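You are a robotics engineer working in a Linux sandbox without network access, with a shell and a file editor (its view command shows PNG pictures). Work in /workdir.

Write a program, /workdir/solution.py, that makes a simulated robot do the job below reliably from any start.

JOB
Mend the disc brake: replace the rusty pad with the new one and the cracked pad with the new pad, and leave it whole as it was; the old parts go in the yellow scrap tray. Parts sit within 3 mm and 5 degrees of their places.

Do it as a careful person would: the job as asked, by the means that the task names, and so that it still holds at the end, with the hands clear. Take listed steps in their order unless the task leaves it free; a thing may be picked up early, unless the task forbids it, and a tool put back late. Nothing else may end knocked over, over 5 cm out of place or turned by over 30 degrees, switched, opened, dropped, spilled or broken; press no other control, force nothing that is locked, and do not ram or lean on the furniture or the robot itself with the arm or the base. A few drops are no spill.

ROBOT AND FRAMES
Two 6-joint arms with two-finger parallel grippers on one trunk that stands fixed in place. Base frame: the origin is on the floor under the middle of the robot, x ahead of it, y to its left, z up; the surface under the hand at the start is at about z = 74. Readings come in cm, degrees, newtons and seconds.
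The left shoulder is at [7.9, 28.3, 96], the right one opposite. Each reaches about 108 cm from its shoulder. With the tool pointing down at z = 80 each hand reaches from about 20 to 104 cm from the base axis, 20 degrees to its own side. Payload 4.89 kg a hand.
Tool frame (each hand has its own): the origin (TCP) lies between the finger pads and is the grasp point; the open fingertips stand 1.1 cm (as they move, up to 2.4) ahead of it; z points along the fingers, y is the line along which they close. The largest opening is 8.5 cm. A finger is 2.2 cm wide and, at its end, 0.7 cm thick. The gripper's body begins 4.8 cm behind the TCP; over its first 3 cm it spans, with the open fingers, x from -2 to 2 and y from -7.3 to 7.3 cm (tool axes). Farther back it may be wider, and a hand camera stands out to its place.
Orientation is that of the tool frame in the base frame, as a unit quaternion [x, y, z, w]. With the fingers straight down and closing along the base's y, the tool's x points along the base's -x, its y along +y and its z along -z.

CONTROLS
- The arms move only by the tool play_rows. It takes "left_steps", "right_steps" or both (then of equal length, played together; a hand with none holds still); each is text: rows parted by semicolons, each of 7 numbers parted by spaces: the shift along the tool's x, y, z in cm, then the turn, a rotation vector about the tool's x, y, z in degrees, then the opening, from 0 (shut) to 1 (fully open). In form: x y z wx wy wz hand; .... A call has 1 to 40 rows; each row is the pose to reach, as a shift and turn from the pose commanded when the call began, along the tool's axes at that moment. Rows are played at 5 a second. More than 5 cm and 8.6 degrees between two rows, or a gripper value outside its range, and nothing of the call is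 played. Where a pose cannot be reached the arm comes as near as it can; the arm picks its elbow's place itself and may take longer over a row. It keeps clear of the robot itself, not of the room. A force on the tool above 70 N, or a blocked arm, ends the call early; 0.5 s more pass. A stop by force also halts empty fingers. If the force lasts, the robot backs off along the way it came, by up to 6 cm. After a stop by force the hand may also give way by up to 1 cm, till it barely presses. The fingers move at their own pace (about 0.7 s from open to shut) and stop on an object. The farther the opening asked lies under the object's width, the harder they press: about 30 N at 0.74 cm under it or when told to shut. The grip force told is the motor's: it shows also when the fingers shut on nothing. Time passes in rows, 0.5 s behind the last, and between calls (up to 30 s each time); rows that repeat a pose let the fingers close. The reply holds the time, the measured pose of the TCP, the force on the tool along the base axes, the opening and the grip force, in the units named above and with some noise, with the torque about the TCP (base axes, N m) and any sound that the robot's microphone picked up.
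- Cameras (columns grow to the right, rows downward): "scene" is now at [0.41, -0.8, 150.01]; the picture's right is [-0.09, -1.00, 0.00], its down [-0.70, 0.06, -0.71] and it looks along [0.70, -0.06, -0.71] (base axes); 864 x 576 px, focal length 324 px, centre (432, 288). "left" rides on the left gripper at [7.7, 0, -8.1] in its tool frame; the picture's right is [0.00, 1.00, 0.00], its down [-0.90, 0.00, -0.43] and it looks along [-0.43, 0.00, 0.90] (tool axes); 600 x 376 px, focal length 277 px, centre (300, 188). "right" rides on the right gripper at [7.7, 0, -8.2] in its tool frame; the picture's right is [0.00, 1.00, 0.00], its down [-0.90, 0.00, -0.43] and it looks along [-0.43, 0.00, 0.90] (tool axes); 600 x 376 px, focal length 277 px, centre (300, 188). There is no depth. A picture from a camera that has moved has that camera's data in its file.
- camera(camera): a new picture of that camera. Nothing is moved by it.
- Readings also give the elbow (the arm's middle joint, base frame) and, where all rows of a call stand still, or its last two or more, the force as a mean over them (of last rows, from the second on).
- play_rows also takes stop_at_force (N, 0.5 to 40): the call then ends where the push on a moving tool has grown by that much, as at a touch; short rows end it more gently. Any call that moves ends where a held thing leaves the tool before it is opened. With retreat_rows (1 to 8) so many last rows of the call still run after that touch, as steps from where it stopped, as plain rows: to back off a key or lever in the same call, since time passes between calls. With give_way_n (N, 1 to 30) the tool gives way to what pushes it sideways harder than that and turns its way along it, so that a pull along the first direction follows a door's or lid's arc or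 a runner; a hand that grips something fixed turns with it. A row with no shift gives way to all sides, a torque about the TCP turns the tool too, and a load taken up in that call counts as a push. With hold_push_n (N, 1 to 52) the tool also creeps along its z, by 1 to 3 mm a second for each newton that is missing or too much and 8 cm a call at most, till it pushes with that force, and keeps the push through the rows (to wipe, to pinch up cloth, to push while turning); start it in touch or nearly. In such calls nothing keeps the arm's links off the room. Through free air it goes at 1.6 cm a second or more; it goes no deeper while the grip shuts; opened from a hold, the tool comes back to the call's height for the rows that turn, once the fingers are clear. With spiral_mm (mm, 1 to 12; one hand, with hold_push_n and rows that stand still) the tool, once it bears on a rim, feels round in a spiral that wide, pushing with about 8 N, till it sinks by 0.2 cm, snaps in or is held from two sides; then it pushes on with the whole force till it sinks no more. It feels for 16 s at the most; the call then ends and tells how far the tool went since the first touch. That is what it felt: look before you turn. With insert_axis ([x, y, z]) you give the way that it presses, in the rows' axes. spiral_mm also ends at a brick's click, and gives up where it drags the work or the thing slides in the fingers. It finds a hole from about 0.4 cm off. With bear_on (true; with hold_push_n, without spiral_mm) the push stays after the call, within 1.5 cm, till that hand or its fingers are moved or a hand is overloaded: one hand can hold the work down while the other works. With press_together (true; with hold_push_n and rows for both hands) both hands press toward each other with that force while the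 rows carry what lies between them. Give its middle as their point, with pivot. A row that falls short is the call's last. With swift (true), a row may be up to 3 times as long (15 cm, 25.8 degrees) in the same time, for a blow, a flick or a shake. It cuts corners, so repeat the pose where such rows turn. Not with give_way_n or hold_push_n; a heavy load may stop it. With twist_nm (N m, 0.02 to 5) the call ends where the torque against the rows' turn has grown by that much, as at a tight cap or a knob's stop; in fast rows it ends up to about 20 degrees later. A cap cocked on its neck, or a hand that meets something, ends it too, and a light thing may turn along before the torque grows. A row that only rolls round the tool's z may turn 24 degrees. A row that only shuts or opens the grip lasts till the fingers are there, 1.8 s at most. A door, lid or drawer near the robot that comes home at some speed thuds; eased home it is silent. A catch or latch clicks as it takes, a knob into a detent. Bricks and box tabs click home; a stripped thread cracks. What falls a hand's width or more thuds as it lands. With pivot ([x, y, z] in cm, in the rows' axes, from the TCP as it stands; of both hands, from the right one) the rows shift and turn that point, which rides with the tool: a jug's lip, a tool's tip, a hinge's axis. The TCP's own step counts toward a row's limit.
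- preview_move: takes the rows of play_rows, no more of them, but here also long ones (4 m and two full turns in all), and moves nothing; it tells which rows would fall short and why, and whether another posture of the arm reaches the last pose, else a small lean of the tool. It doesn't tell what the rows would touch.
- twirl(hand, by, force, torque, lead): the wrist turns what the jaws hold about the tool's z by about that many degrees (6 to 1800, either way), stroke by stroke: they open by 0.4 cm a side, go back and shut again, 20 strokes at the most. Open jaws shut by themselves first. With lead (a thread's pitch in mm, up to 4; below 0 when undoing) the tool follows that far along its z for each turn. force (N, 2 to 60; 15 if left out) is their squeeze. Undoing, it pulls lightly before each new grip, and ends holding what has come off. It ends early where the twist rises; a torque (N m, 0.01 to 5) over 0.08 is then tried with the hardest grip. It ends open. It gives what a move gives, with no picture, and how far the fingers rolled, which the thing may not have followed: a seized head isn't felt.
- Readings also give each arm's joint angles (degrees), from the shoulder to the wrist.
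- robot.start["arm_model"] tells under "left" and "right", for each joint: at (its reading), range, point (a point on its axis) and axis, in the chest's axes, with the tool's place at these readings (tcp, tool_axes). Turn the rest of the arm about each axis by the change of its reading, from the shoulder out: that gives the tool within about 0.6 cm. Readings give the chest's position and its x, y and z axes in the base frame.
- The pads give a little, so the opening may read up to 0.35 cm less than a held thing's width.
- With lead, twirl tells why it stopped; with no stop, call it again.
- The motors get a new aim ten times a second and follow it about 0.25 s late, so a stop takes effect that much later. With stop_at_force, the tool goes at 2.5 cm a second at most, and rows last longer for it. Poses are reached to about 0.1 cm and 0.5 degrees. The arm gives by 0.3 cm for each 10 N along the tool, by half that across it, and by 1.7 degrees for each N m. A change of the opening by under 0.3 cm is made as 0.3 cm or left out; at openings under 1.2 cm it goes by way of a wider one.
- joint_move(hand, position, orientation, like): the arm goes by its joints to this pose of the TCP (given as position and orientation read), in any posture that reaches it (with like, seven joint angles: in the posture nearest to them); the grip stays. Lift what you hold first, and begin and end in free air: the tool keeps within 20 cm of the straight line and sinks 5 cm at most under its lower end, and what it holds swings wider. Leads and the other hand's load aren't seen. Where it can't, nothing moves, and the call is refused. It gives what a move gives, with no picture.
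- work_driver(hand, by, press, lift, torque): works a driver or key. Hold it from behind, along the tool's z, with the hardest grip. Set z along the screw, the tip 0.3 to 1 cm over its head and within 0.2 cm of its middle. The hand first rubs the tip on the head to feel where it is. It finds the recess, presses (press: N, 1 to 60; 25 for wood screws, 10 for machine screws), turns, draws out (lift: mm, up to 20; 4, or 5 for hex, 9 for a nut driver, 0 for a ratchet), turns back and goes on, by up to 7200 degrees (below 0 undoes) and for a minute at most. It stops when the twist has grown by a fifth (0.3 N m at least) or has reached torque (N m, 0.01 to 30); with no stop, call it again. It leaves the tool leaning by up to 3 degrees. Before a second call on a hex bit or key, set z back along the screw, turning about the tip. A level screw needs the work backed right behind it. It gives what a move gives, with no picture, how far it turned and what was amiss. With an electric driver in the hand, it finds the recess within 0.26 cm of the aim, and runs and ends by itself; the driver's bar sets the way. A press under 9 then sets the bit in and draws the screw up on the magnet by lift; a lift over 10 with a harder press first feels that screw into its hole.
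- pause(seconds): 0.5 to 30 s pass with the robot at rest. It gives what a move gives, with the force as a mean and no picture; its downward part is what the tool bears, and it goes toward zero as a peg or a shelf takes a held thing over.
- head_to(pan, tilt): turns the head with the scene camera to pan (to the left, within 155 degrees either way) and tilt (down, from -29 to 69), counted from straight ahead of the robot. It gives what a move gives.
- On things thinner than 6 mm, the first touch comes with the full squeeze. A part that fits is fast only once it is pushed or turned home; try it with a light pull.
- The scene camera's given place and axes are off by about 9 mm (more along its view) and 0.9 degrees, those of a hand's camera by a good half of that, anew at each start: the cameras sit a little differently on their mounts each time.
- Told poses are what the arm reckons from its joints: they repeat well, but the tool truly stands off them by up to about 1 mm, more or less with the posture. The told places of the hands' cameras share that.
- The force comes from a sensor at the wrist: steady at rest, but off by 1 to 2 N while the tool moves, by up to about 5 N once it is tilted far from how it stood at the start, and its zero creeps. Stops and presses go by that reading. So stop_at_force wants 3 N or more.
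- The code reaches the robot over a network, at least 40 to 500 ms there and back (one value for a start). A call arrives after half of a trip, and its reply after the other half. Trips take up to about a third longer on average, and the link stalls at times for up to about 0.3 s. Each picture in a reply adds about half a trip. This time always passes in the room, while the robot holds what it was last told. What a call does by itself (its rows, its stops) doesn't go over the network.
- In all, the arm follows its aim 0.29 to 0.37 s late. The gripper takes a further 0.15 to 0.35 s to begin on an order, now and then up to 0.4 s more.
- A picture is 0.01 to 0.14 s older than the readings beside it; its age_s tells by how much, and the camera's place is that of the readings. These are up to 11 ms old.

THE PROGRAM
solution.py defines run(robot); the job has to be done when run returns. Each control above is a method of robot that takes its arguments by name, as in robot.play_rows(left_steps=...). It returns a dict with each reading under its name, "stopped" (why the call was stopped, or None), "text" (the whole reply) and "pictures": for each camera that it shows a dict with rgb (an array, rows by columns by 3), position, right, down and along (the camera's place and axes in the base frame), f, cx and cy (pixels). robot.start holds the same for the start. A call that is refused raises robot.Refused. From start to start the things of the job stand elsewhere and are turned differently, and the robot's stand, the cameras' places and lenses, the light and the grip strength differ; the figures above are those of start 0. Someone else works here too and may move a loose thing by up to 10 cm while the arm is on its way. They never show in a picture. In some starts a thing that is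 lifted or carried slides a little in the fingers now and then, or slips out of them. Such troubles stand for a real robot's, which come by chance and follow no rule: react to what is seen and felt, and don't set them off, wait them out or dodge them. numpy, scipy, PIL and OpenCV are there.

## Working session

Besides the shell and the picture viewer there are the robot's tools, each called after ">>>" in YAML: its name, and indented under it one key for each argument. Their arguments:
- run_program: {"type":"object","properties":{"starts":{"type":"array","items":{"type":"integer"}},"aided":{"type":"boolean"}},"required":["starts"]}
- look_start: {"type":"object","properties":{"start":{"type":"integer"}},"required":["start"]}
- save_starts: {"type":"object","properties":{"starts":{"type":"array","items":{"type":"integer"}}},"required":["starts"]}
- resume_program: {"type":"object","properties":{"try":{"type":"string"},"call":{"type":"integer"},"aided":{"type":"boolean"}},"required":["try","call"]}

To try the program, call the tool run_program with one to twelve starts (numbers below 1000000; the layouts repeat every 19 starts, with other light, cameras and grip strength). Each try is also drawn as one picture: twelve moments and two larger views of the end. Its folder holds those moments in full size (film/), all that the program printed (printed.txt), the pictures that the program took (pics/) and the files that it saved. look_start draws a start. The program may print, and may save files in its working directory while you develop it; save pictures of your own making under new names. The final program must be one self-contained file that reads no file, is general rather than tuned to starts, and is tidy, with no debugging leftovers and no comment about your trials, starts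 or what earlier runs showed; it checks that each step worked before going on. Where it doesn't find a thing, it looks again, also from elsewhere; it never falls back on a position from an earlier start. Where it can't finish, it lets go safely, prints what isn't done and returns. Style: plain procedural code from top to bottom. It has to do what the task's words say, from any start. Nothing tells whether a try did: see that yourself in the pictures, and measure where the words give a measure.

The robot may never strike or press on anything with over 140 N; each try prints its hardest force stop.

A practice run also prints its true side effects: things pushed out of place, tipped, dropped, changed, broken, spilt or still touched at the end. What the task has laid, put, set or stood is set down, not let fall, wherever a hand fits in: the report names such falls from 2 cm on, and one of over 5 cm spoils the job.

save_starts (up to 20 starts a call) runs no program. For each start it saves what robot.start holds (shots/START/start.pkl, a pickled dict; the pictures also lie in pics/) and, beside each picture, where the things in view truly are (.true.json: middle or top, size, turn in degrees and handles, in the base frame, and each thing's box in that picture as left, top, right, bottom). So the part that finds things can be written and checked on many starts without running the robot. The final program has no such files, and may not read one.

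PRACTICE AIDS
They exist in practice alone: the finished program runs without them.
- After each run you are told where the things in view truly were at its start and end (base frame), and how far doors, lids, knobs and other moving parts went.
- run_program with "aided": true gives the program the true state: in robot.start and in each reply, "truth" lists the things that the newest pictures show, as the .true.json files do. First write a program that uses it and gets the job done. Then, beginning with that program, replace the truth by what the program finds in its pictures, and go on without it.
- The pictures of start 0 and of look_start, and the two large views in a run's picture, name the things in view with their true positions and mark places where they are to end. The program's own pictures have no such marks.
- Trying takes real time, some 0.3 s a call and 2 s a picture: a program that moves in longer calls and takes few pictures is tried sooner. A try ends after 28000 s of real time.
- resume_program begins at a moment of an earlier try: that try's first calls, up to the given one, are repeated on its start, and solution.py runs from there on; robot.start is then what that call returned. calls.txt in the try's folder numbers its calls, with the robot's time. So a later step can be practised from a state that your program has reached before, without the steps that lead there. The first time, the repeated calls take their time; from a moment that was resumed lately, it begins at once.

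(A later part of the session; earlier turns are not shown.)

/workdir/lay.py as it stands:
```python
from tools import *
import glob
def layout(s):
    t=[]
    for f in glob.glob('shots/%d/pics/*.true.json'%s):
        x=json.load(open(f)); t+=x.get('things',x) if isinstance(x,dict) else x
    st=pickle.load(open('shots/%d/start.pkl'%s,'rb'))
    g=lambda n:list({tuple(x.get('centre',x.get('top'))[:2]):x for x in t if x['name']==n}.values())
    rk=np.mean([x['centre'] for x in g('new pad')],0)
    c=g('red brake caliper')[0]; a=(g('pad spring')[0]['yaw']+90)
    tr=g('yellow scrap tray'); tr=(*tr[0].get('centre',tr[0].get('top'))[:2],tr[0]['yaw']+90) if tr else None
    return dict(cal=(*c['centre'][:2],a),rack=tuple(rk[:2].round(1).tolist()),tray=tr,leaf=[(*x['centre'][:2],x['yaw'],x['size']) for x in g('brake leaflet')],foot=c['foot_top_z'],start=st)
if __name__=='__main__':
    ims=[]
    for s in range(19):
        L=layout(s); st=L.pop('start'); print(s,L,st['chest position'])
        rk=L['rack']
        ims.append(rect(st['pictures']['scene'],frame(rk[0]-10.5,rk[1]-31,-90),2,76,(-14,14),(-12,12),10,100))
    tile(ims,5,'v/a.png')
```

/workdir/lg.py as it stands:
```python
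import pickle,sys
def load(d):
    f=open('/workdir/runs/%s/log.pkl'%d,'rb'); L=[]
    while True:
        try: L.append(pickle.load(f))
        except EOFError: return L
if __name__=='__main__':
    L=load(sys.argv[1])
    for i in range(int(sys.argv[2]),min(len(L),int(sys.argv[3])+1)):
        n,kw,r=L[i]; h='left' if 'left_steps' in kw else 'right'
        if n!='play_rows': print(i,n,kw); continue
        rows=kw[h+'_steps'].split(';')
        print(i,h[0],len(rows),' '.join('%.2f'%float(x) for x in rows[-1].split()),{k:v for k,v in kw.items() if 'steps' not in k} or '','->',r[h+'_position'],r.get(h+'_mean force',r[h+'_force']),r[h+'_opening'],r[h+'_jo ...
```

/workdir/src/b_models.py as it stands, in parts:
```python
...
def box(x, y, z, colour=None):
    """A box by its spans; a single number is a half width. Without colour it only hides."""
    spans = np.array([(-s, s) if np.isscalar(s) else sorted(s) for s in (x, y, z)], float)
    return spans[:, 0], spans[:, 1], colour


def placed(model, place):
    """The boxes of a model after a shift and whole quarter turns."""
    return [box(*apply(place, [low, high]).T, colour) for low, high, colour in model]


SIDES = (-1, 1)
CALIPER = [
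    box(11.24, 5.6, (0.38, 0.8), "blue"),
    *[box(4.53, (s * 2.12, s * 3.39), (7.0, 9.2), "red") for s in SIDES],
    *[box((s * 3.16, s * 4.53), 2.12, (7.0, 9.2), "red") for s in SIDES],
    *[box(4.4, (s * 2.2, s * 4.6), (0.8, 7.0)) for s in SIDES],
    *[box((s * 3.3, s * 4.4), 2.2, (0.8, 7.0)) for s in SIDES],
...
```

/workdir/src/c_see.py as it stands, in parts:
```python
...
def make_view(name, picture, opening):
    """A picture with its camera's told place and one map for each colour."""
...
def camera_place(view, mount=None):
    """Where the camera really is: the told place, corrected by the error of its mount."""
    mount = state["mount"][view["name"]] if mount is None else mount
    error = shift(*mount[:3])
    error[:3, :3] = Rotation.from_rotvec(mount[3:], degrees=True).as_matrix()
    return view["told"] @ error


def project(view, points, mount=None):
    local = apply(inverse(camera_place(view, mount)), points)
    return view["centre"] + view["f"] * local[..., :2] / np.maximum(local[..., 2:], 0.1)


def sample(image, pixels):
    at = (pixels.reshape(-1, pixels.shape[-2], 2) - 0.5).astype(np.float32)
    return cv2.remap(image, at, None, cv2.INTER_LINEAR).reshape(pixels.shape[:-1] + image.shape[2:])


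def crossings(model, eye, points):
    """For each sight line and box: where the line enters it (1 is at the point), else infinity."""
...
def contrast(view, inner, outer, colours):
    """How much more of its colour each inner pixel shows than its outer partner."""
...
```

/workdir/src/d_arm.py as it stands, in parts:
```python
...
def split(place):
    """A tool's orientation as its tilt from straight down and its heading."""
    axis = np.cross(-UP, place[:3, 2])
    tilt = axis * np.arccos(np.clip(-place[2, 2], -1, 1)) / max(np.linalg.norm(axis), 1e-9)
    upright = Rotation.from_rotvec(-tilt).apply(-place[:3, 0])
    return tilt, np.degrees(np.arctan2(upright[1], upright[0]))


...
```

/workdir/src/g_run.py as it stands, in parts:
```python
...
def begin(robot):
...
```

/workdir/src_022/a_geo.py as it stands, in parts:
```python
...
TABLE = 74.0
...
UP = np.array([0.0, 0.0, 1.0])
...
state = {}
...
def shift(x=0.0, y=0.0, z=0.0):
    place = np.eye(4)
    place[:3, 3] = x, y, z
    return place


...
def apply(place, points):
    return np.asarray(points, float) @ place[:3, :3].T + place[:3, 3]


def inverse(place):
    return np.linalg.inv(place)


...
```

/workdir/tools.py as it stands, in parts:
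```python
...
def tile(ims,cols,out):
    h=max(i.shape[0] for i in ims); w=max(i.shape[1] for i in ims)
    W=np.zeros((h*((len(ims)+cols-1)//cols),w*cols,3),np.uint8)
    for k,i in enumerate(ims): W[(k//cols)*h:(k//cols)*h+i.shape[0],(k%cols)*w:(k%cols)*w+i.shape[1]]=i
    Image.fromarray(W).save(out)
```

```bash
cd /workdir && cat > t10.py <<'E'
from dev import *
import os
D=[]
for d in sorted(x for x in os.listdir('runs') if x.startswith('026')):
    L=lg.load(d); f=open('runs/%s/drops.pkl'%d,'rb'); prev={}
    while True:
        try: e=pickle.load(f)
        except EOFError: break
        e['run']=d; e['pics']=[L[i][2]['pictures'][e['hand']] for i in e['calls']]
        T={}
        for i in e['calls']:
            t=L[i][2]['truth']; t=t['things'] if isinstance(t,dict) else t
            for x in t:
                if 'centre' in x: T[(x['name'],tuple(x['centre']))]=x
        key={'pin':'pad pin','spr':'pad spring','old':'rusty pad' if e['label']=='old1' else 'cracked pad','new':'new pad'}[e['label'][:3]]
        c=[x for x in T.values() if x['name']==key]
        e['cands']=c; e['start']=L[0][2]
        print(len(D),d[4:],e['label'],e['hand'][0],'f%.2f'%e['f'],e['at'][:2].round(0),len(e['calls']),[(x['centre'],x['yaw'],x['tilt']) for x in c])
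        D.append(e)
for e in D: e['start']={k:v for k,v in e['start'].items() if k!='pictures'}
pickle.dump(D,open('drops.pkl','wb'))
print(D[2]['cands'])
E
python t10.py
```

```text
0 start38 pin-1 r f0.15 [71. -6.] 3 [([80.8, -10.3, 74.5], 141.0, 87), ([81.2, 13.1, 82.4], -96.0, 90)]
1 start38 pin1 r f0.71 [73. -9.] 3 [([80.8, -10.3, 74.5], 141.0, 87), ([73.7, -13.1, 76.2], -150.0, 113)]
2 start38 spring l f0.89 [68. 27.] 3 [([60.3, 63.0, 1.6], -160.0, 132)]
3 start38 old1 r f0.60 [ 71. -18.] 3 [([73.5, -2.8, 76.7], 176.0, 90)]
4 start38 old-1 r f0.66 [ 71. -21.] 3 [([73.1, -17.5, 76.3], -83.0, 74)]
5 start38 new1 l f0.64 [80. 16.] 3 [([81.1, 20.5, 80.2], 89.0, 41), ([81.6, 24.7, 78.9], -90.0, 0)]
6 start38 new-1 l f0.77 [79. 13.] 3 [([80.9, 20.4, 79.8], 85.0, 49), ([79.1, 12.2, 84.0], -96.0, 57)]
7 start39 pin-1 r f0.61 [69. -9.] 3 [([63.5, -6.0, 74.5], -160.0, 87), ([86.0, 12.2, 82.4], -69.0, 90)]
8 start39 pin1 r f0.45 [75. -8.] 3 [([63.5, -6.0, 74.5], -160.0, 87), ([84.3, -8.1, 74.9], -134.0, 87)]
9 start39 spring l f0.89 [69. 28.] 3 [([71.1, 28.1, 75.5], -65.0, 90)]
10 start39 old1 l f0.46 [83.  0.] 3 [([79.7, 2.2, 76.9], 102.0, 86)]
11 start39 old-1 l f0.23 [84.  6.] 3 [([99.2, -2.9, 76.7], -176.0, 113)]
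12 start39 new1 l f0.69 [83. 14.] 3 [([80.7, 20.8, 77.7], 103.0, 45), ([81.6, 25.0, 79.0], -90.0, 7)]
13 start39 new-1 l f0.35 [84. 12.] 3 [([80.0, 20.9, 77.0], 90.0, 64), ([71.8, 18.3, 74.9], 171.0, 104)]
14 start40 pin-1 r f0.56 [74. -9.] 3 [([75.9, 0.1, 76.2], 178.0, 83), ([85.4, 11.5, 82.4], -111.0, 90)]
15 start40 pin1 r f0.49 [78. -9.] 3 [([75.9, 0.1, 76.2], 178.0, 83), ([88.2, 0.2, 74.5], 24.0, 87)]
16 start40 spring l f0.43 [74. 27.] 3 [([76.3, 42.0, 75.6], -155.0, 0)]
17 start40 old1 r f0.31 [85. -1.] 3 [([27.3, -6.6, 0.7], -25.0, 90)]
18 start40 old-1 r f0.68 [ 86. -21.] 3 [([93.4, -20.9, 75.1], -142.0, 90)]
19 start40 new1 l f0.06 [86. 25.] 3 [([85.0, 40.2, 74.7], 87.0, 90), ([86.5, 24.6, 78.9], -90.0, 0)]
20 start40 new-1 l f0.58 [83. 12.] 3 [([85.0, 40.2, 74.7], 87.0, 90), ([83.9, 10.4, 86.1], -118.0, 33)]
21 start42 pin-1 r f0.18 [ 80. -11.] 3 [([93.4, -34.6, 74.5], -119.0, 87), ([84.6, 2.5, 82.4], -84.0, 90)]
22 start42 pin1 r f0.20 [ 84. -10.] 3 [([93.4, -34.6, 74.5], -119.0, 87), ([88.8, -6.0, 74.5], 153.0, 87)]
23 start42 spring l f0.10 [77. 10.] 3 [([81.3, 3.0, 85.6], -78.0, 50)]
24 start44 pin-1 r f0.17 [75. -6.] 3 [([77.9, 0.6, 75.6], -169.0, 72), ([86.1, 10.2, 82.4], -109.0, 90)]
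25 start44 pin1 r f0.75 [78. -9.] 3 [([77.9, 0.6, 75.6], -169.0, 72), ([80.1, -9.3, 74.5], 122.0, 87)]
26 start44 spring l f0.44 [75. 25.] 3 [([78.6, 24.5, 75.5], 25.0, 90)]
27 start44 old1 r f0.72 [ 82. -22.] 3 [([81.6, -27.2, 76.3], 85.0, 74)]
28 start44 old-1 r f0.96 [ 82. -23.] 3 [([84.4, -16.4, 76.3], -98.0, 77)]
29 start44 new1 l f0.13 [86. 24.] 3 [([87.6, 38.5, 74.7], 85.0, 90), ([86.5, 24.6, 78.9], -90.0, 0)]
30 start44 new-1 l f0.76 [84. 10.] 3 [([87.6, 38.5, 74.7], 85.0, 90), ([85.4, 11.6, 86.3], -101.0, 18)]
31 start45 pin-1 r f0.30 [72. -3.] 3 [([80.6, 6.2, 74.5], -177.0, 87), ([87.5, 14.6, 82.4], -97.0, 90)]
32 start45 pin1 r f0.93 [72. -4.] 3 [([80.6, 6.2, 74.5], -177.0, 87), ([63.9, -17.6, 74.5], 94.0, 87)]
33 start45 spring l f0.13 [79. 22.] 3 [([68.0, 27.6, 75.6], -175.0, 0)]
34 start45 old1 r f0.54 [82. -7.] 3 [([87.8, -10.7, 75.1], 97.0, 90)]
35 start45 old-1 r f0.57 [ 82. -11.] 3 [([78.0, -7.5, 76.7], -67.0, 84)]
36 start45 new1 l f0.20 [84. 27.] 3 [([82.4, 42.6, 76.0], -90.0, 107), ([81.5, 29.6, 78.9], -90.0, 0)]
37 start45 new-1 l f0.82 [85. 14.] 3 [([82.4, 42.6, 76.0], -90.0, 107), ([73.1, 7.6, 75.9], -108.0, 90)]
38 start47 pin-1 r f0.21 [74.  3.] 3 [([76.9, 8.7, 74.9], -42.0, 94), ([86.6, 12.0, 82.4], -133.0, 90)]
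39 start47 pin1 r f0.11 [77.  1.] 3 [([76.8, 8.6, 74.5], -38.0, 87), ([99.6, 0.7, 74.5], -144.0, 87)]
40 start47 spring l f0.79 [74. 32.] 3 [([76.7, 32.1, 75.6], -99.0, 132)]
41 start47 old1 r f0.85 [ 77. -19.] 3 [([77.7, -23.4, 76.4], 104.0, 73)]
42 start47 old-1 r f0.92 [ 77. -19.] 3 [([74.8, -15.2, 75.3], 104.0, 106)]
43 start47 new1 l f0.06 [87. 32.] 3 [([85.4, 45.3, 74.7], 98.0, 90), ([86.5, 29.6, 78.9], -90.0, 0)]
44 start47 new-1 l f0.99 [84. 12.] 3 [([85.4, 45.3, 74.7], 98.0, 90), ([87.0, 15.3, 84.0], -133.0, 57)]
45 start49 pin-1 r f0.05 [ 79. -11.] 3 [([85.6, -4.2, 75.0], -169.0, 95), ([87.2, 5.1, 82.4], -75.0, 90)]
46 start49 pin1 r f0.11 [ 85. -10.] 3 [([85.6, -4.2, 75.0], -169.0, 95), ([89.9, -4.0, 74.5], -160.0, 87)]
47 start49 spring l f0.60 [69. 22.] 3 [([72.6, 18.3, 75.6], -95.0, 0)]
48 start49 old1 l f0.61 [82. -5.] 3 [([77.5, -20.1, 76.2], -80.0, 98)]
49 start49 old-1 l f-1.00 [85.  4.] 3 [([85.4, 4.0, 81.1], -75.0, 0)]
50 start49 new1 l f0.79 [84.  7.] 3 [([84.4, 7.9, 87.7], 104.0, 0), ([81.5, 19.6, 78.9], -90.0, 0)]
51 start49 new-1 l f0.65 [85.  4.] 3 [([84.4, 7.8, 87.7], 105.0, 0), ([83.2, 12.1, 78.3], -74.0, 0)]
52 start51 pin-1 r f0.91 [69. -4.] 3 [([76.0, -4.0, 74.5], -102.0, 87), ([80.3, 10.1, 82.4], -90.0, 90)]
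53 start51 pin1 r f0.12 [73. -4.] 3 [([76.5, -6.7, 74.5], -82.0, 87), ([77.1, -10.8, 76.4], 167.0, 110)]
54 start51 spring l f0.70 [68. 32.] 3 [([62.5, 26.1, 75.6], -32.0, 132)]
55 start51 old1 r f0.90 [ 75. -16.] 3 [([75.1, -21.5, 76.3], 88.0, 74)]
56 start51 old-1 r f0.88 [ 75. -17.] 3 [([74.5, -11.6, 76.0], -110.0, 78)]
57 start51 new1 l f0.74 [78. 13.] 3 [([80.8, 17.1, 78.4], 73.0, 19), ([81.5, 29.6, 78.9], -90.0, 0)]
58 start51 new-1 l f0.89 [78.  9.] 3 [([80.8, 17.1, 78.3], 73.0, 19), ([78.4, 12.8, 84.0], -90.0, 57)]
59 start53 pin-1 r f0.23 [77. -8.] 3 [([81.6, -0.2, 74.5], -162.0, 87), ([89.6, 10.2, 82.4], -86.0, 90)]
60 start53 pin1 r f0.40 [79. -9.] 3 [([81.6, -0.2, 74.5], -162.0, 87), ([81.8, -22.3, 74.9], 164.0, 87)]
61 start53 spring l f0.25 [79. 21.] 3 [([136.1, 28.0, 1.5], -39.0, 90)]
62 start53 old1 l f0.88 [84. -3.] 3 [([91.2, -12.2, 76.4], 96.0, 67)]
63 start53 old-1 l f0.85 [84. -4.] 3 [([82.0, -18.0, 75.1], -123.0, 90)]
64 start53 new1 l f0.53 [88. 14.] 3 [([86.0, 20.3, 77.1], 93.0, 55), ([86.5, 25.0, 79.0], -90.0, 8)]
65 start53 new-1 l f0.88 [88. 10.] 3 [([85.8, 20.4, 76.8], 90.0, 61), ([86.1, 13.9, 84.1], -86.0, 87)]
[{'name': 'pad spring', 'centre': [60.3, 63.0, 1.6], 'size': [3.0, 5.6, 3.2], 'yaw': -160.0, 'tilt': 132, 'foot_top_z': [-1.6, 4.7]}]
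```

```bash
cd /workdir
cat > dd.py <<'E'
from dev import *
D=pickle.load(open('/workdir/drops.pkl','rb'))
for k,e in enumerate(D):
    c=e['cands']
    if len(c)>1:
        p=D[k-1]['cands'] if e['label'] in('pin1','new-1') else None
        if p: c=sorted(c,key=lambda x:-min(np.linalg.norm(np.subtract(x['centre'],y['centre'])) for y in p[:1]))
    e['true']=c[0]
def use(k):
    e=D[k]; begin(types.SimpleNamespace(start=e['start'])); state['places']=dict(e['places']); state['mount']=dict(e['mount'])
    state['models'].update(rack=e['models']['rack'])
    vs=[]
    for p in e['pics']:
        v=make_view(e['hand'],p,8.5); v['raw']=p['rgb']; vs.append(v)
    return e,vs
def crop(v,c,r=45,s=2,im=None):
    q=project(v,np.array([c],float))[0]; M=np.array([[s,0,(r-q[0])*s],[0,s,(r-q[1])*s]],float)
    return cv2.warpAffine(v['raw'] if im is None else im,M,(2*r*s,2*r*s),flags=cv2.INTER_CUBIC),M
E
cat > t11.py <<'E'
from dd import *
import sys
ims=[]
for k in map(int,sys.argv[1:]):
    e,vs=use(k); row=[crop(v,e['true']['centre'],50,2)[0] for v in vs]
    cv2.putText(row[0],str(k),(3,20),0,.7,(255,255,0),2); ims.append(np.hstack(row))
while len(ims)%3: ims.append(ims[0]*0)
Image.fromarray(np.vstack([np.hstack(ims[i:i+3]) for i in range(0,len(ims),3)])).save('v/a.png')
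E
python t11.py 9 16 23 26 33 40 47 54 3 4 10 18 27 34 35 42 48 56
```

```text
(no output)
```

View /workdir/v/a.png

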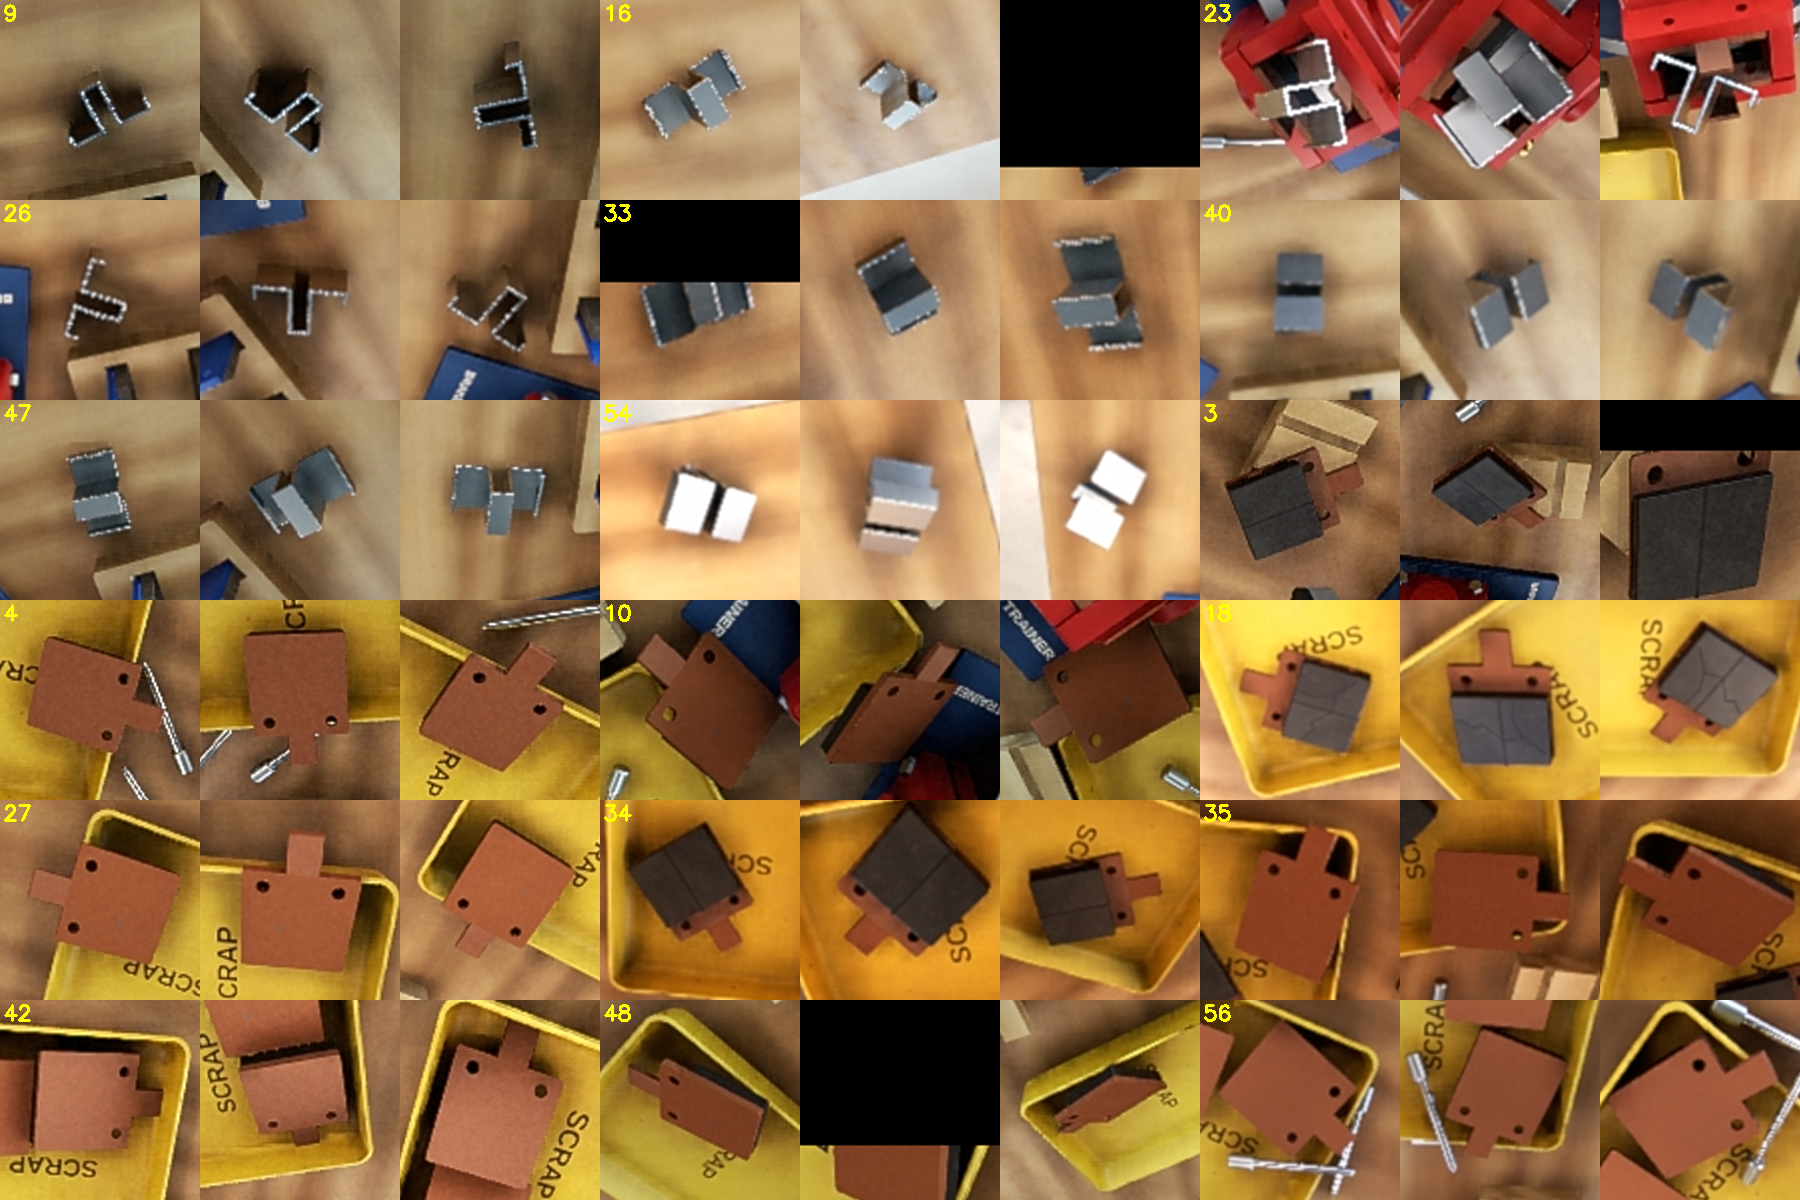

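```bash
cd /workdir && python t11.py 5 6 12 13 19 20 36 37 44 50 51 57 0 14 24 38 53 60
```

```text
(no output)
```

View /workdir/v/a.png

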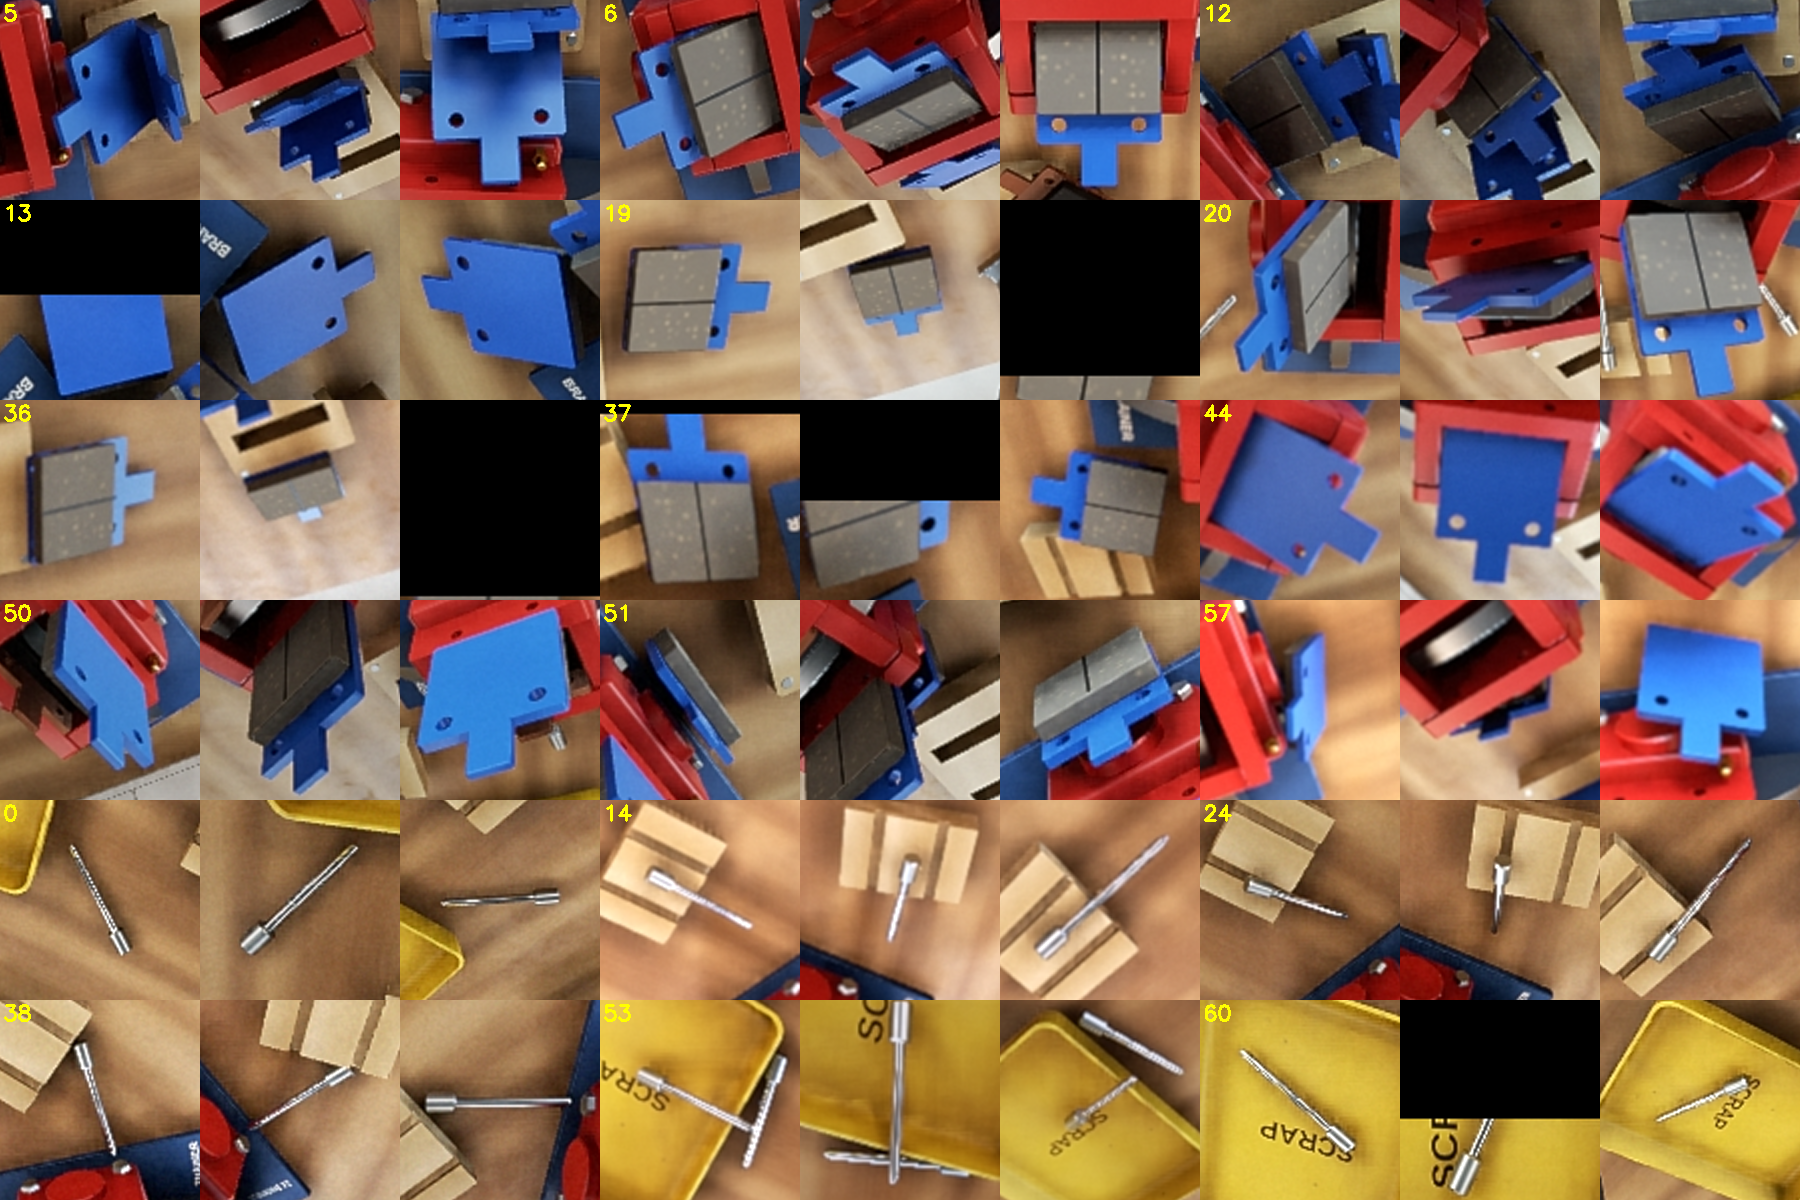

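```bash
cd /workdir && cat > t12.py <<'E'
from dd import *
# chroma of table, rust, lining, steel
for k in (3,4,10,18,27,34,35,42,48,56,13,19,36,37,16,33,47,40,54):
    e,vs=use(k); v=vs[1]; q=project(v,np.array([e['true']['centre']],float))[0].astype(int)
    if not(5<q[1]<370): v=vs[2]; q=project(v,np.array([e['true']['centre']],float))[0].astype(int)
    p=np.median(v['rgb'][q[1]-3:q[1]+4,q[0]-3:q[0]+4].reshape(-1,3),0)+8; t=np.median(v['rgb'][:220].reshape(-1,3),0)+8
    f=lambda p:np.array([np.log(p[0]/p[1]),np.log(p[1]/p[2])])
    print(k,e['label'],p.round(),f(p),'table',t.round(),f(t))
E
python t12.py
```

```text
3 old1 [66. 68. 70.] [-0.02 -0.03] table [176. 138.  81.] [0.24 0.53]
4 old-1 [142.  83.  56.] [0.54 0.39] table [164. 127.  80.] [0.25 0.46]
10 old1 [112.  64.  40.] [0.56 0.48] table [164. 139.  99.] [0.17 0.34]
18 old-1 [77. 69. 69.] [ 0.11 -0.  ] table [217. 170. 121.] [0.25 0.34]
27 old1 [175.  99.  63.] [0.57 0.45] table [192. 148. 100.] [0.26 0.39]
34 old1 [63. 53. 46.] [0.19 0.12] table [194. 129.  76.] [0.41 0.53]
35 old-1 [139.  66.  38.] [0.74 0.56] table [170. 112.  68.] [0.42 0.5 ]
42 old-1 [183. 114.  83.] [0.47 0.32] table [196. 154. 110.] [0.24 0.34]
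48 old1 [136.  75.  47.] [0.6  0.47] table [177. 139. 102.] [0.24 0.31]
56 old-1 [146.  82.  57.] [0.57 0.36] table [173. 134.  97.] [0.26 0.33]
13 new-1 [ 91. 126. 201.] [-0.33 -0.46] table [149. 125.  93.] [0.18 0.3 ]
19 new1 [141. 134. 122.] [0.05 0.09] table [200. 166. 129.] [0.19 0.25]
36 new1 [146. 142. 137.] [0.02 0.03] table [198. 154. 118.] [0.25 0.27]
37 new-1 [143. 134. 124.] [0.06 0.08] table [186. 130.  97.] [0.36 0.29]
16 spring [139. 128. 117.] [0.08 0.09] table [206. 174. 136.] [0.17 0.24]
33 spring [49. 55. 59.] [-0.12 -0.07] table [192. 145. 104.] [0.28 0.33]
47 spring [144. 156. 161.] [-0.08 -0.03] table [175. 154. 124.] [0.13 0.22]
40 spring [113. 118. 124.] [-0.05 -0.05] table [213. 191. 164.] [0.11 0.15]
54 spring [172. 178. 188.] [-0.04 -0.05] table [243. 204. 157.] [0.18 0.26]
```

```bash
cd /workdir && cat > fnd.py <<'E'
def pad_model(colour):
    return [box(3.1, 0.25, (0, 6.5), colour), box(0.9, 0.25, (6.5, 8.7), colour), box(2.9, (-1.15, -0.25), (0.1, 5.0), "grey")]
SPRING6 = [
    box(0.7, 1.5, (0, 3.2), "grey"),
    *[box((s * 0.6, s * 2.8), 1.5, (0, 0.15), "grey") for s in SIDES],
    *[box((s * 2.65, s * 2.8), 1.5, (0.15, 0.8), "grey") for s in SIDES],
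]
PIN6 = [box(0.55, (-1.8, 0), 0.55, "grey"), box(0.26, (0, 6.9), 0.26, "grey")]
MODELS={'old':pad_model('rust'),'new':pad_model('blue'),'spr':SPRING6,'pin':PIN6}
RESTS={'old':[(90,0,0),(-90,0,0)],'new':[(90,0,0),(-90,0,0)],'spr':[(0,0,0),(90,0,0),(0,132,0)],'pin':[(-3,0,0)]}
_mv=make_view
def make_view(n,p,o):
    v=_mv(n,p,o); r,g,b=np.moveaxis(v['rgb']+8,2,0)
    warmth=np.log(r/g); wood=np.median(warmth[r>1.2*b])
    v['maps']['rust']=-4*np.minimum(abs(warmth-wood-.33),.3)
    v['maps']['grey']=-3*np.minimum(np.hypot(warmth,np.log(g/b)),.6)
    return v

def edges(model, spacing):
    rows=[]
    for (low, high, colour), along, i, j in itertools.product(model, range(3), SIDES, SIDES):
        a, b = np.eye(3)[(along + 1) % 3] * i, np.eye(3)[(along + 2) % 3] * j
        count = int((high - low)[along] / spacing + 0.5)
        for t in (np.arange(count) + 0.5) / max(count,1):
            rows.append(((low + high + (a + b + (2 * t - 1) * np.eye(3)[along]) * (high - low)) / 2, a, b, (high-low)/2, colour))
    return [np.array(column) for column in zip(*rows)]

def depths(view):
    camera=camera_place(view)
    h,w=view['clear'].shape
    rows,columns=np.indices((h//2,w//2))*2+1
    rays=np.stack([columns-view['centre'][0],rows-view['centre'][1],np.full(rows.shape,view['f'])],-1).reshape(-1,3)/view['f']
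    ends=apply(camera,rays); eye=camera[:3,3]
    depth=(eye[2]-TABLE)/np.maximum(eye[2]-ends[:,2],1e-3)
    for name,place in state['places'].items():
        depth=np.minimum(depth,crossings(state['models'][name],apply(inverse(place),eye),apply(inverse(place),ends)).min(1))
    return cv2.resize(depth.reshape(rows.shape).astype(np.float32),(w,h),interpolation=cv2.INTER_NEAREST)

GEN=.5
def merits(views, rim, turns, spots, width):
    points,a,b,half,colours=rim
    inner=points-(a+b)*np.minimum(half,width); outer=points+width*(a+b)
    total=0; count=0
    for view in views:
        camera=camera_place(view)
        R=(camera[:3,:3].T@turns).astype(np.float32); t=apply(inverse(camera),spots).astype(np.float32)
        eye=-np.einsum('hij,hi->hj',R,t)
        on=((eye@a.T>(points*a).sum(1))!=(eye@b.T>(points*b).sum(1)))
        loc=[p.astype(np.float32)@R.transpose(0,2,1)+t[:,None] for p in (inner,outer)]
        pin,pout=[(view['centre']+view['f']*p[...,:2]/p[...,2:]) for p in loc]
        seen=on*(loc[0][...,2]<sample(view['depth'],pin)+width)*sample(view['clear'],pin)*sample(view['clear'],pout)
        c=contrast(view,pin,pout,colours)
        if GEN: c=c+GEN*np.minimum(np.linalg.norm(sample(view['log'],pin)-sample(view['log'],pout),axis=-1)/.6,1)
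        total=total+(c*seen).sum(1); count=count+seen.sum(1)
    return total/(count*CW+(1-CW)*len(points)*len(views)/2)
CW=.4
def hunt(views, model, rests, near, reach, twins=(), n=60000, seeds=()):
    rng=np.random.default_rng(0)
    corners=np.array([c for low,high,_ in model for c in itertools.product(*zip(low,high))]); mid=(corners.min(0)+corners.max(0))/2
    model=placed(model,shift(*-mid)); corners=corners-mid
    size=np.linalg.norm(corners,axis=1).max()
    for v in views:
        if 'depth' not in v: v['depth']=depths(v); v['log']=np.log(v['rgb']+20)
    turns=Rotation.random(n,random_state=0).as_matrix()
    lying=Rotation.from_euler('xyz',np.array(rests)[rng.integers(len(rests),size=n//2)]+np.outer(rng.uniform(0,360,n//2),UP),degrees=True)
    turns[:n//2]=lying.as_matrix()
    spots=np.c_[near[:2]+rng.normal(0,reach/2,(n,2)),np.zeros(n)]
    floor=lambda turns:TABLE-(turns[:,2]@corners.T).min(1)
    spots[:,2]=floor(turns)+np.r_[np.zeros(n//2),10*rng.random(n//2)**2]
    def rate(turns,spots,rim,width):
        s=np.concatenate([merits(views,rim,turns[i:i+4000],spots[i:i+4000],width) for i in range(0,len(spots),4000)])
        for twin in twins: s[np.linalg.norm(spots-twin,axis=1)<2]=-1
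        return s
    width=size/5
    rim=edges(model,size/3)
    score=rate(turns,spots,rim,width)
    for keep,rounds,width in ((1200,4,size/6),(400,5,size/9),(100,8,size/14),(20,12,.2)):
        best=np.argsort(-score)[:keep]; turns,spots=turns[best],spots[best]
        rim=edges(model,size/3 if keep>400 else size/8)
        for _ in range(rounds):
            k=8
            scale=np.tile(np.r_[0,rng.uniform(.2,1,k-1)],keep)[:,None]*width
            T=Rotation.from_rotvec(rng.normal(0,1.5/size,(keep*k,3))*scale).as_matrix()@turns.repeat(k,0)
            S=spots.repeat(k,0)+rng.normal(0,.8,(keep*k,3))*scale
            S[:,2]=np.maximum(S[:,2],floor(T))
            s=rate(T,S,rim,width).reshape(keep,k); pick=s.argmax(1)+k*np.arange(keep)
            turns,spots,score=T[pick],S[pick],s.max(1)
    i=score.argmax(); place=shift(*spots[i]); place[:3,:3]=turns[i]
    return place@shift(*-mid),score[i],spots[i]
E
cat > t13.py <<'E'
import dd,sys
from dd import *
exec(open('fnd.py').read()); dd.make_view=make_view
if len(sys.argv)>2: exec(sys.argv[2])
kinds=sys.argv[1].split(','); out={}; ok=0; n=0
for k in range(len(D)):
    if D[k]['label'][:3] not in kinds and str(k) not in kinds or D[k]['true']['centre'][2]<70: continue
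    e,vs=use(k); kind=e['label'][:3]; t=time.time()
    state['models']['caliper']=CALIPER[:-1]
    twins=[x['centre'] for x in e['cands'] if x is not e['true']]
    if e['label']=='old-1': twins.append(D[k-1]['true']['centre'])
    p,s,c=hunt(vs,MODELS[kind],RESTS[kind],e['at'],18,twins)
    ax=p[:3,1] if kind=='pin' else p[:3,2]; tilt=np.degrees(np.arccos(ax[2])); err=np.linalg.norm(c-e['true']['centre'])
    dt=abs(tilt-e['true']['tilt']) if kind!='pin' else abs(abs(tilt-90)-abs(e['true']['tilt']-90))
    good=err<.8 and dt<12; ok+=good; n+=1
    print(k,e['label'],'%.2f err %.2f tilt %.0f/%.0f dist %.0f %.0fs'%(s,err,tilt,e['true']['tilt'],np.linalg.norm(e['at'][:2]-e['true']['centre'][:2]),time.time()-t),'' if good else 'BAD',flush=True); out[k]=p
print(ok,'of',n); pickle.dump(out,open('found_%s.pkl'%kinds[0],'wb'))
E
export OMP_NUM_THREADS=1 OPENBLAS_NUM_THREADS=1; (python t13.py spr,old > o1.txt 2>&1 &  python t13.py new > o2.txt 2>&1; wait); cat o1.txt o2.txt
```

```text
3 old1 0.99 err 0.07 tilt 92/90 dist 16 5s 
4 old-1 0.72 err 0.93 tilt 71/74 dist 5 5s BAD
9 spring 0.74 err 0.98 tilt 111/90 dist 3 6s BAD
10 old1 0.73 err 1.00 tilt 87/86 dist 4 4s BAD
11 old-1 0.60 err 21.79 tilt 160/113 dist 18 4s BAD
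16 spring 0.71 err 22.23 tilt 112/0 dist 15 6s BAD
18 old-1 1.08 err 0.34 tilt 88/90 dist 7 4s 
23 spring 0.84 err 0.47 tilt 56/50 dist 8 6s 
26 spring 0.85 err 0.96 tilt 80/90 dist 4 6s BAD
27 old1 0.70 err 0.99 tilt 71/74 dist 5 5s BAD
28 old-1 0.71 err 0.83 tilt 76/77 dist 7 5s BAD
33 spring 0.85 err 0.50 tilt 2/0 dist 13 6s 
34 old1 0.90 err 0.13 tilt 92/90 dist 7 4s 
35 old-1 0.69 err 0.25 tilt 85/84 dist 5 5s 
40 spring 0.75 err 0.21 tilt 132/132 dist 3 6s 
41 old1 0.63 err 0.96 tilt 75/73 dist 5 4s BAD
42 old-1 0.57 err 1.12 tilt 102/106 dist 4 4s BAD
47 spring 0.92 err 0.35 tilt 3/0 dist 5 5s 
48 old1 0.78 err 0.23 tilt 98/98 dist 16 4s 
49 old-1 0.59 err 4.59 tilt 19/0 dist 0 4s BAD
54 spring 0.93 err 0.20 tilt 131/132 dist 9 5s 
55 old1 0.65 err 0.98 tilt 73/74 dist 5 4s BAD
56 old-1 0.62 err 0.27 tilt 80/78 dist 6 4s 
62 old1 0.68 err 0.23 tilt 72/67 dist 12 4s 
63 old-1 0.80 err 0.30 tilt 92/90 dist 14 4s 
13 of 25
5 new1 0.73 err 1.01 tilt 42/41 dist 4 5s BAD
6 new-1 1.04 err 0.15 tilt 55/57 dist 0 5s 
12 new1 0.76 err 0.27 tilt 44/45 dist 7 4s 
13 new-1 0.61 err 9.47 tilt 104/104 dist 14 4s BAD
19 new1 0.67 err 0.56 tilt 92/90 dist 15 5s 
20 new-1 0.91 err 0.36 tilt 32/33 dist 2 4s 
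29 new1 0.64 err 0.86 tilt 99/90 dist 14 4s BAD
30 new-1 1.07 err 0.27 tilt 20/18 dist 2 4s 
36 new1 0.65 err 24.02 tilt 43/107 dist 16 4s BAD
37 new-1 0.91 err 0.27 tilt 92/90 dist 14 4s 
43 new1 0.74 err 0.37 tilt 92/90 dist 14 4s 
44 new-1 0.84 err 0.18 tilt 56/57 dist 4 4s 
50 new1 0.89 err 0.25 tilt 1/0 dist 1 4s 
51 new-1 0.90 err 0.60 tilt 3/0 dist 9 4s 
57 new1 0.64 err 12.80 tilt 109/19 dist 5 4s BAD
58 new-1 0.86 err 0.10 tilt 57/57 dist 3 4s 
64 new1 0.81 err 0.22 tilt 57/55 dist 6 4s 
65 new-1 0.82 err 0.98 tilt 86/87 dist 5 4s BAD
12 of 18
```

```bash
cd /workdir && cat > t14.py <<'E'
import dd,sys
from dd import *
exec(open('fnd.py').read())
F={}
for f in glob.glob('found_*.pkl'): F.update(pickle.load(open(f,'rb')))
def wire(im,M,v,model,place,col=(0,255,0)):
    for low,high,_ in model:
        C=np.array(list(itertools.product(*zip(low,high)))); q=project(v,apply(place,C))@M[:,:2].T+M[:,2]
        for i in range(8):
            for b in (1,2,4):
                if not i&b: cv2.line(im,tuple((q[i]*16-16).astype(int).tolist()),tuple((q[i|b]*16-16).astype(int).tolist()),col,1,cv2.LINE_AA,4)
ims=[]
for k in map(int,sys.argv[1:]):
    e,vs=use(k); row=[]
    for v in vs:
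        im,M=crop(v,e['true']['centre'],50,2); wire(im,M,v,MODELS[e['label'][:3]],F[k]); row.append(im)
    cv2.putText(row[0],str(k),(3,20),0,.7,(255,255,0),2); ims.append(np.hstack(row))
while len(ims)%3: ims.append(ims[0]*0)
Image.fromarray(np.vstack([np.hstack(ims[i:i+3]) for i in range(0,len(ims),3)])).save('v/a.png')
E
python t14.py 4 9 10 26 27 42 5 65 29
```

```text
(no output)
```

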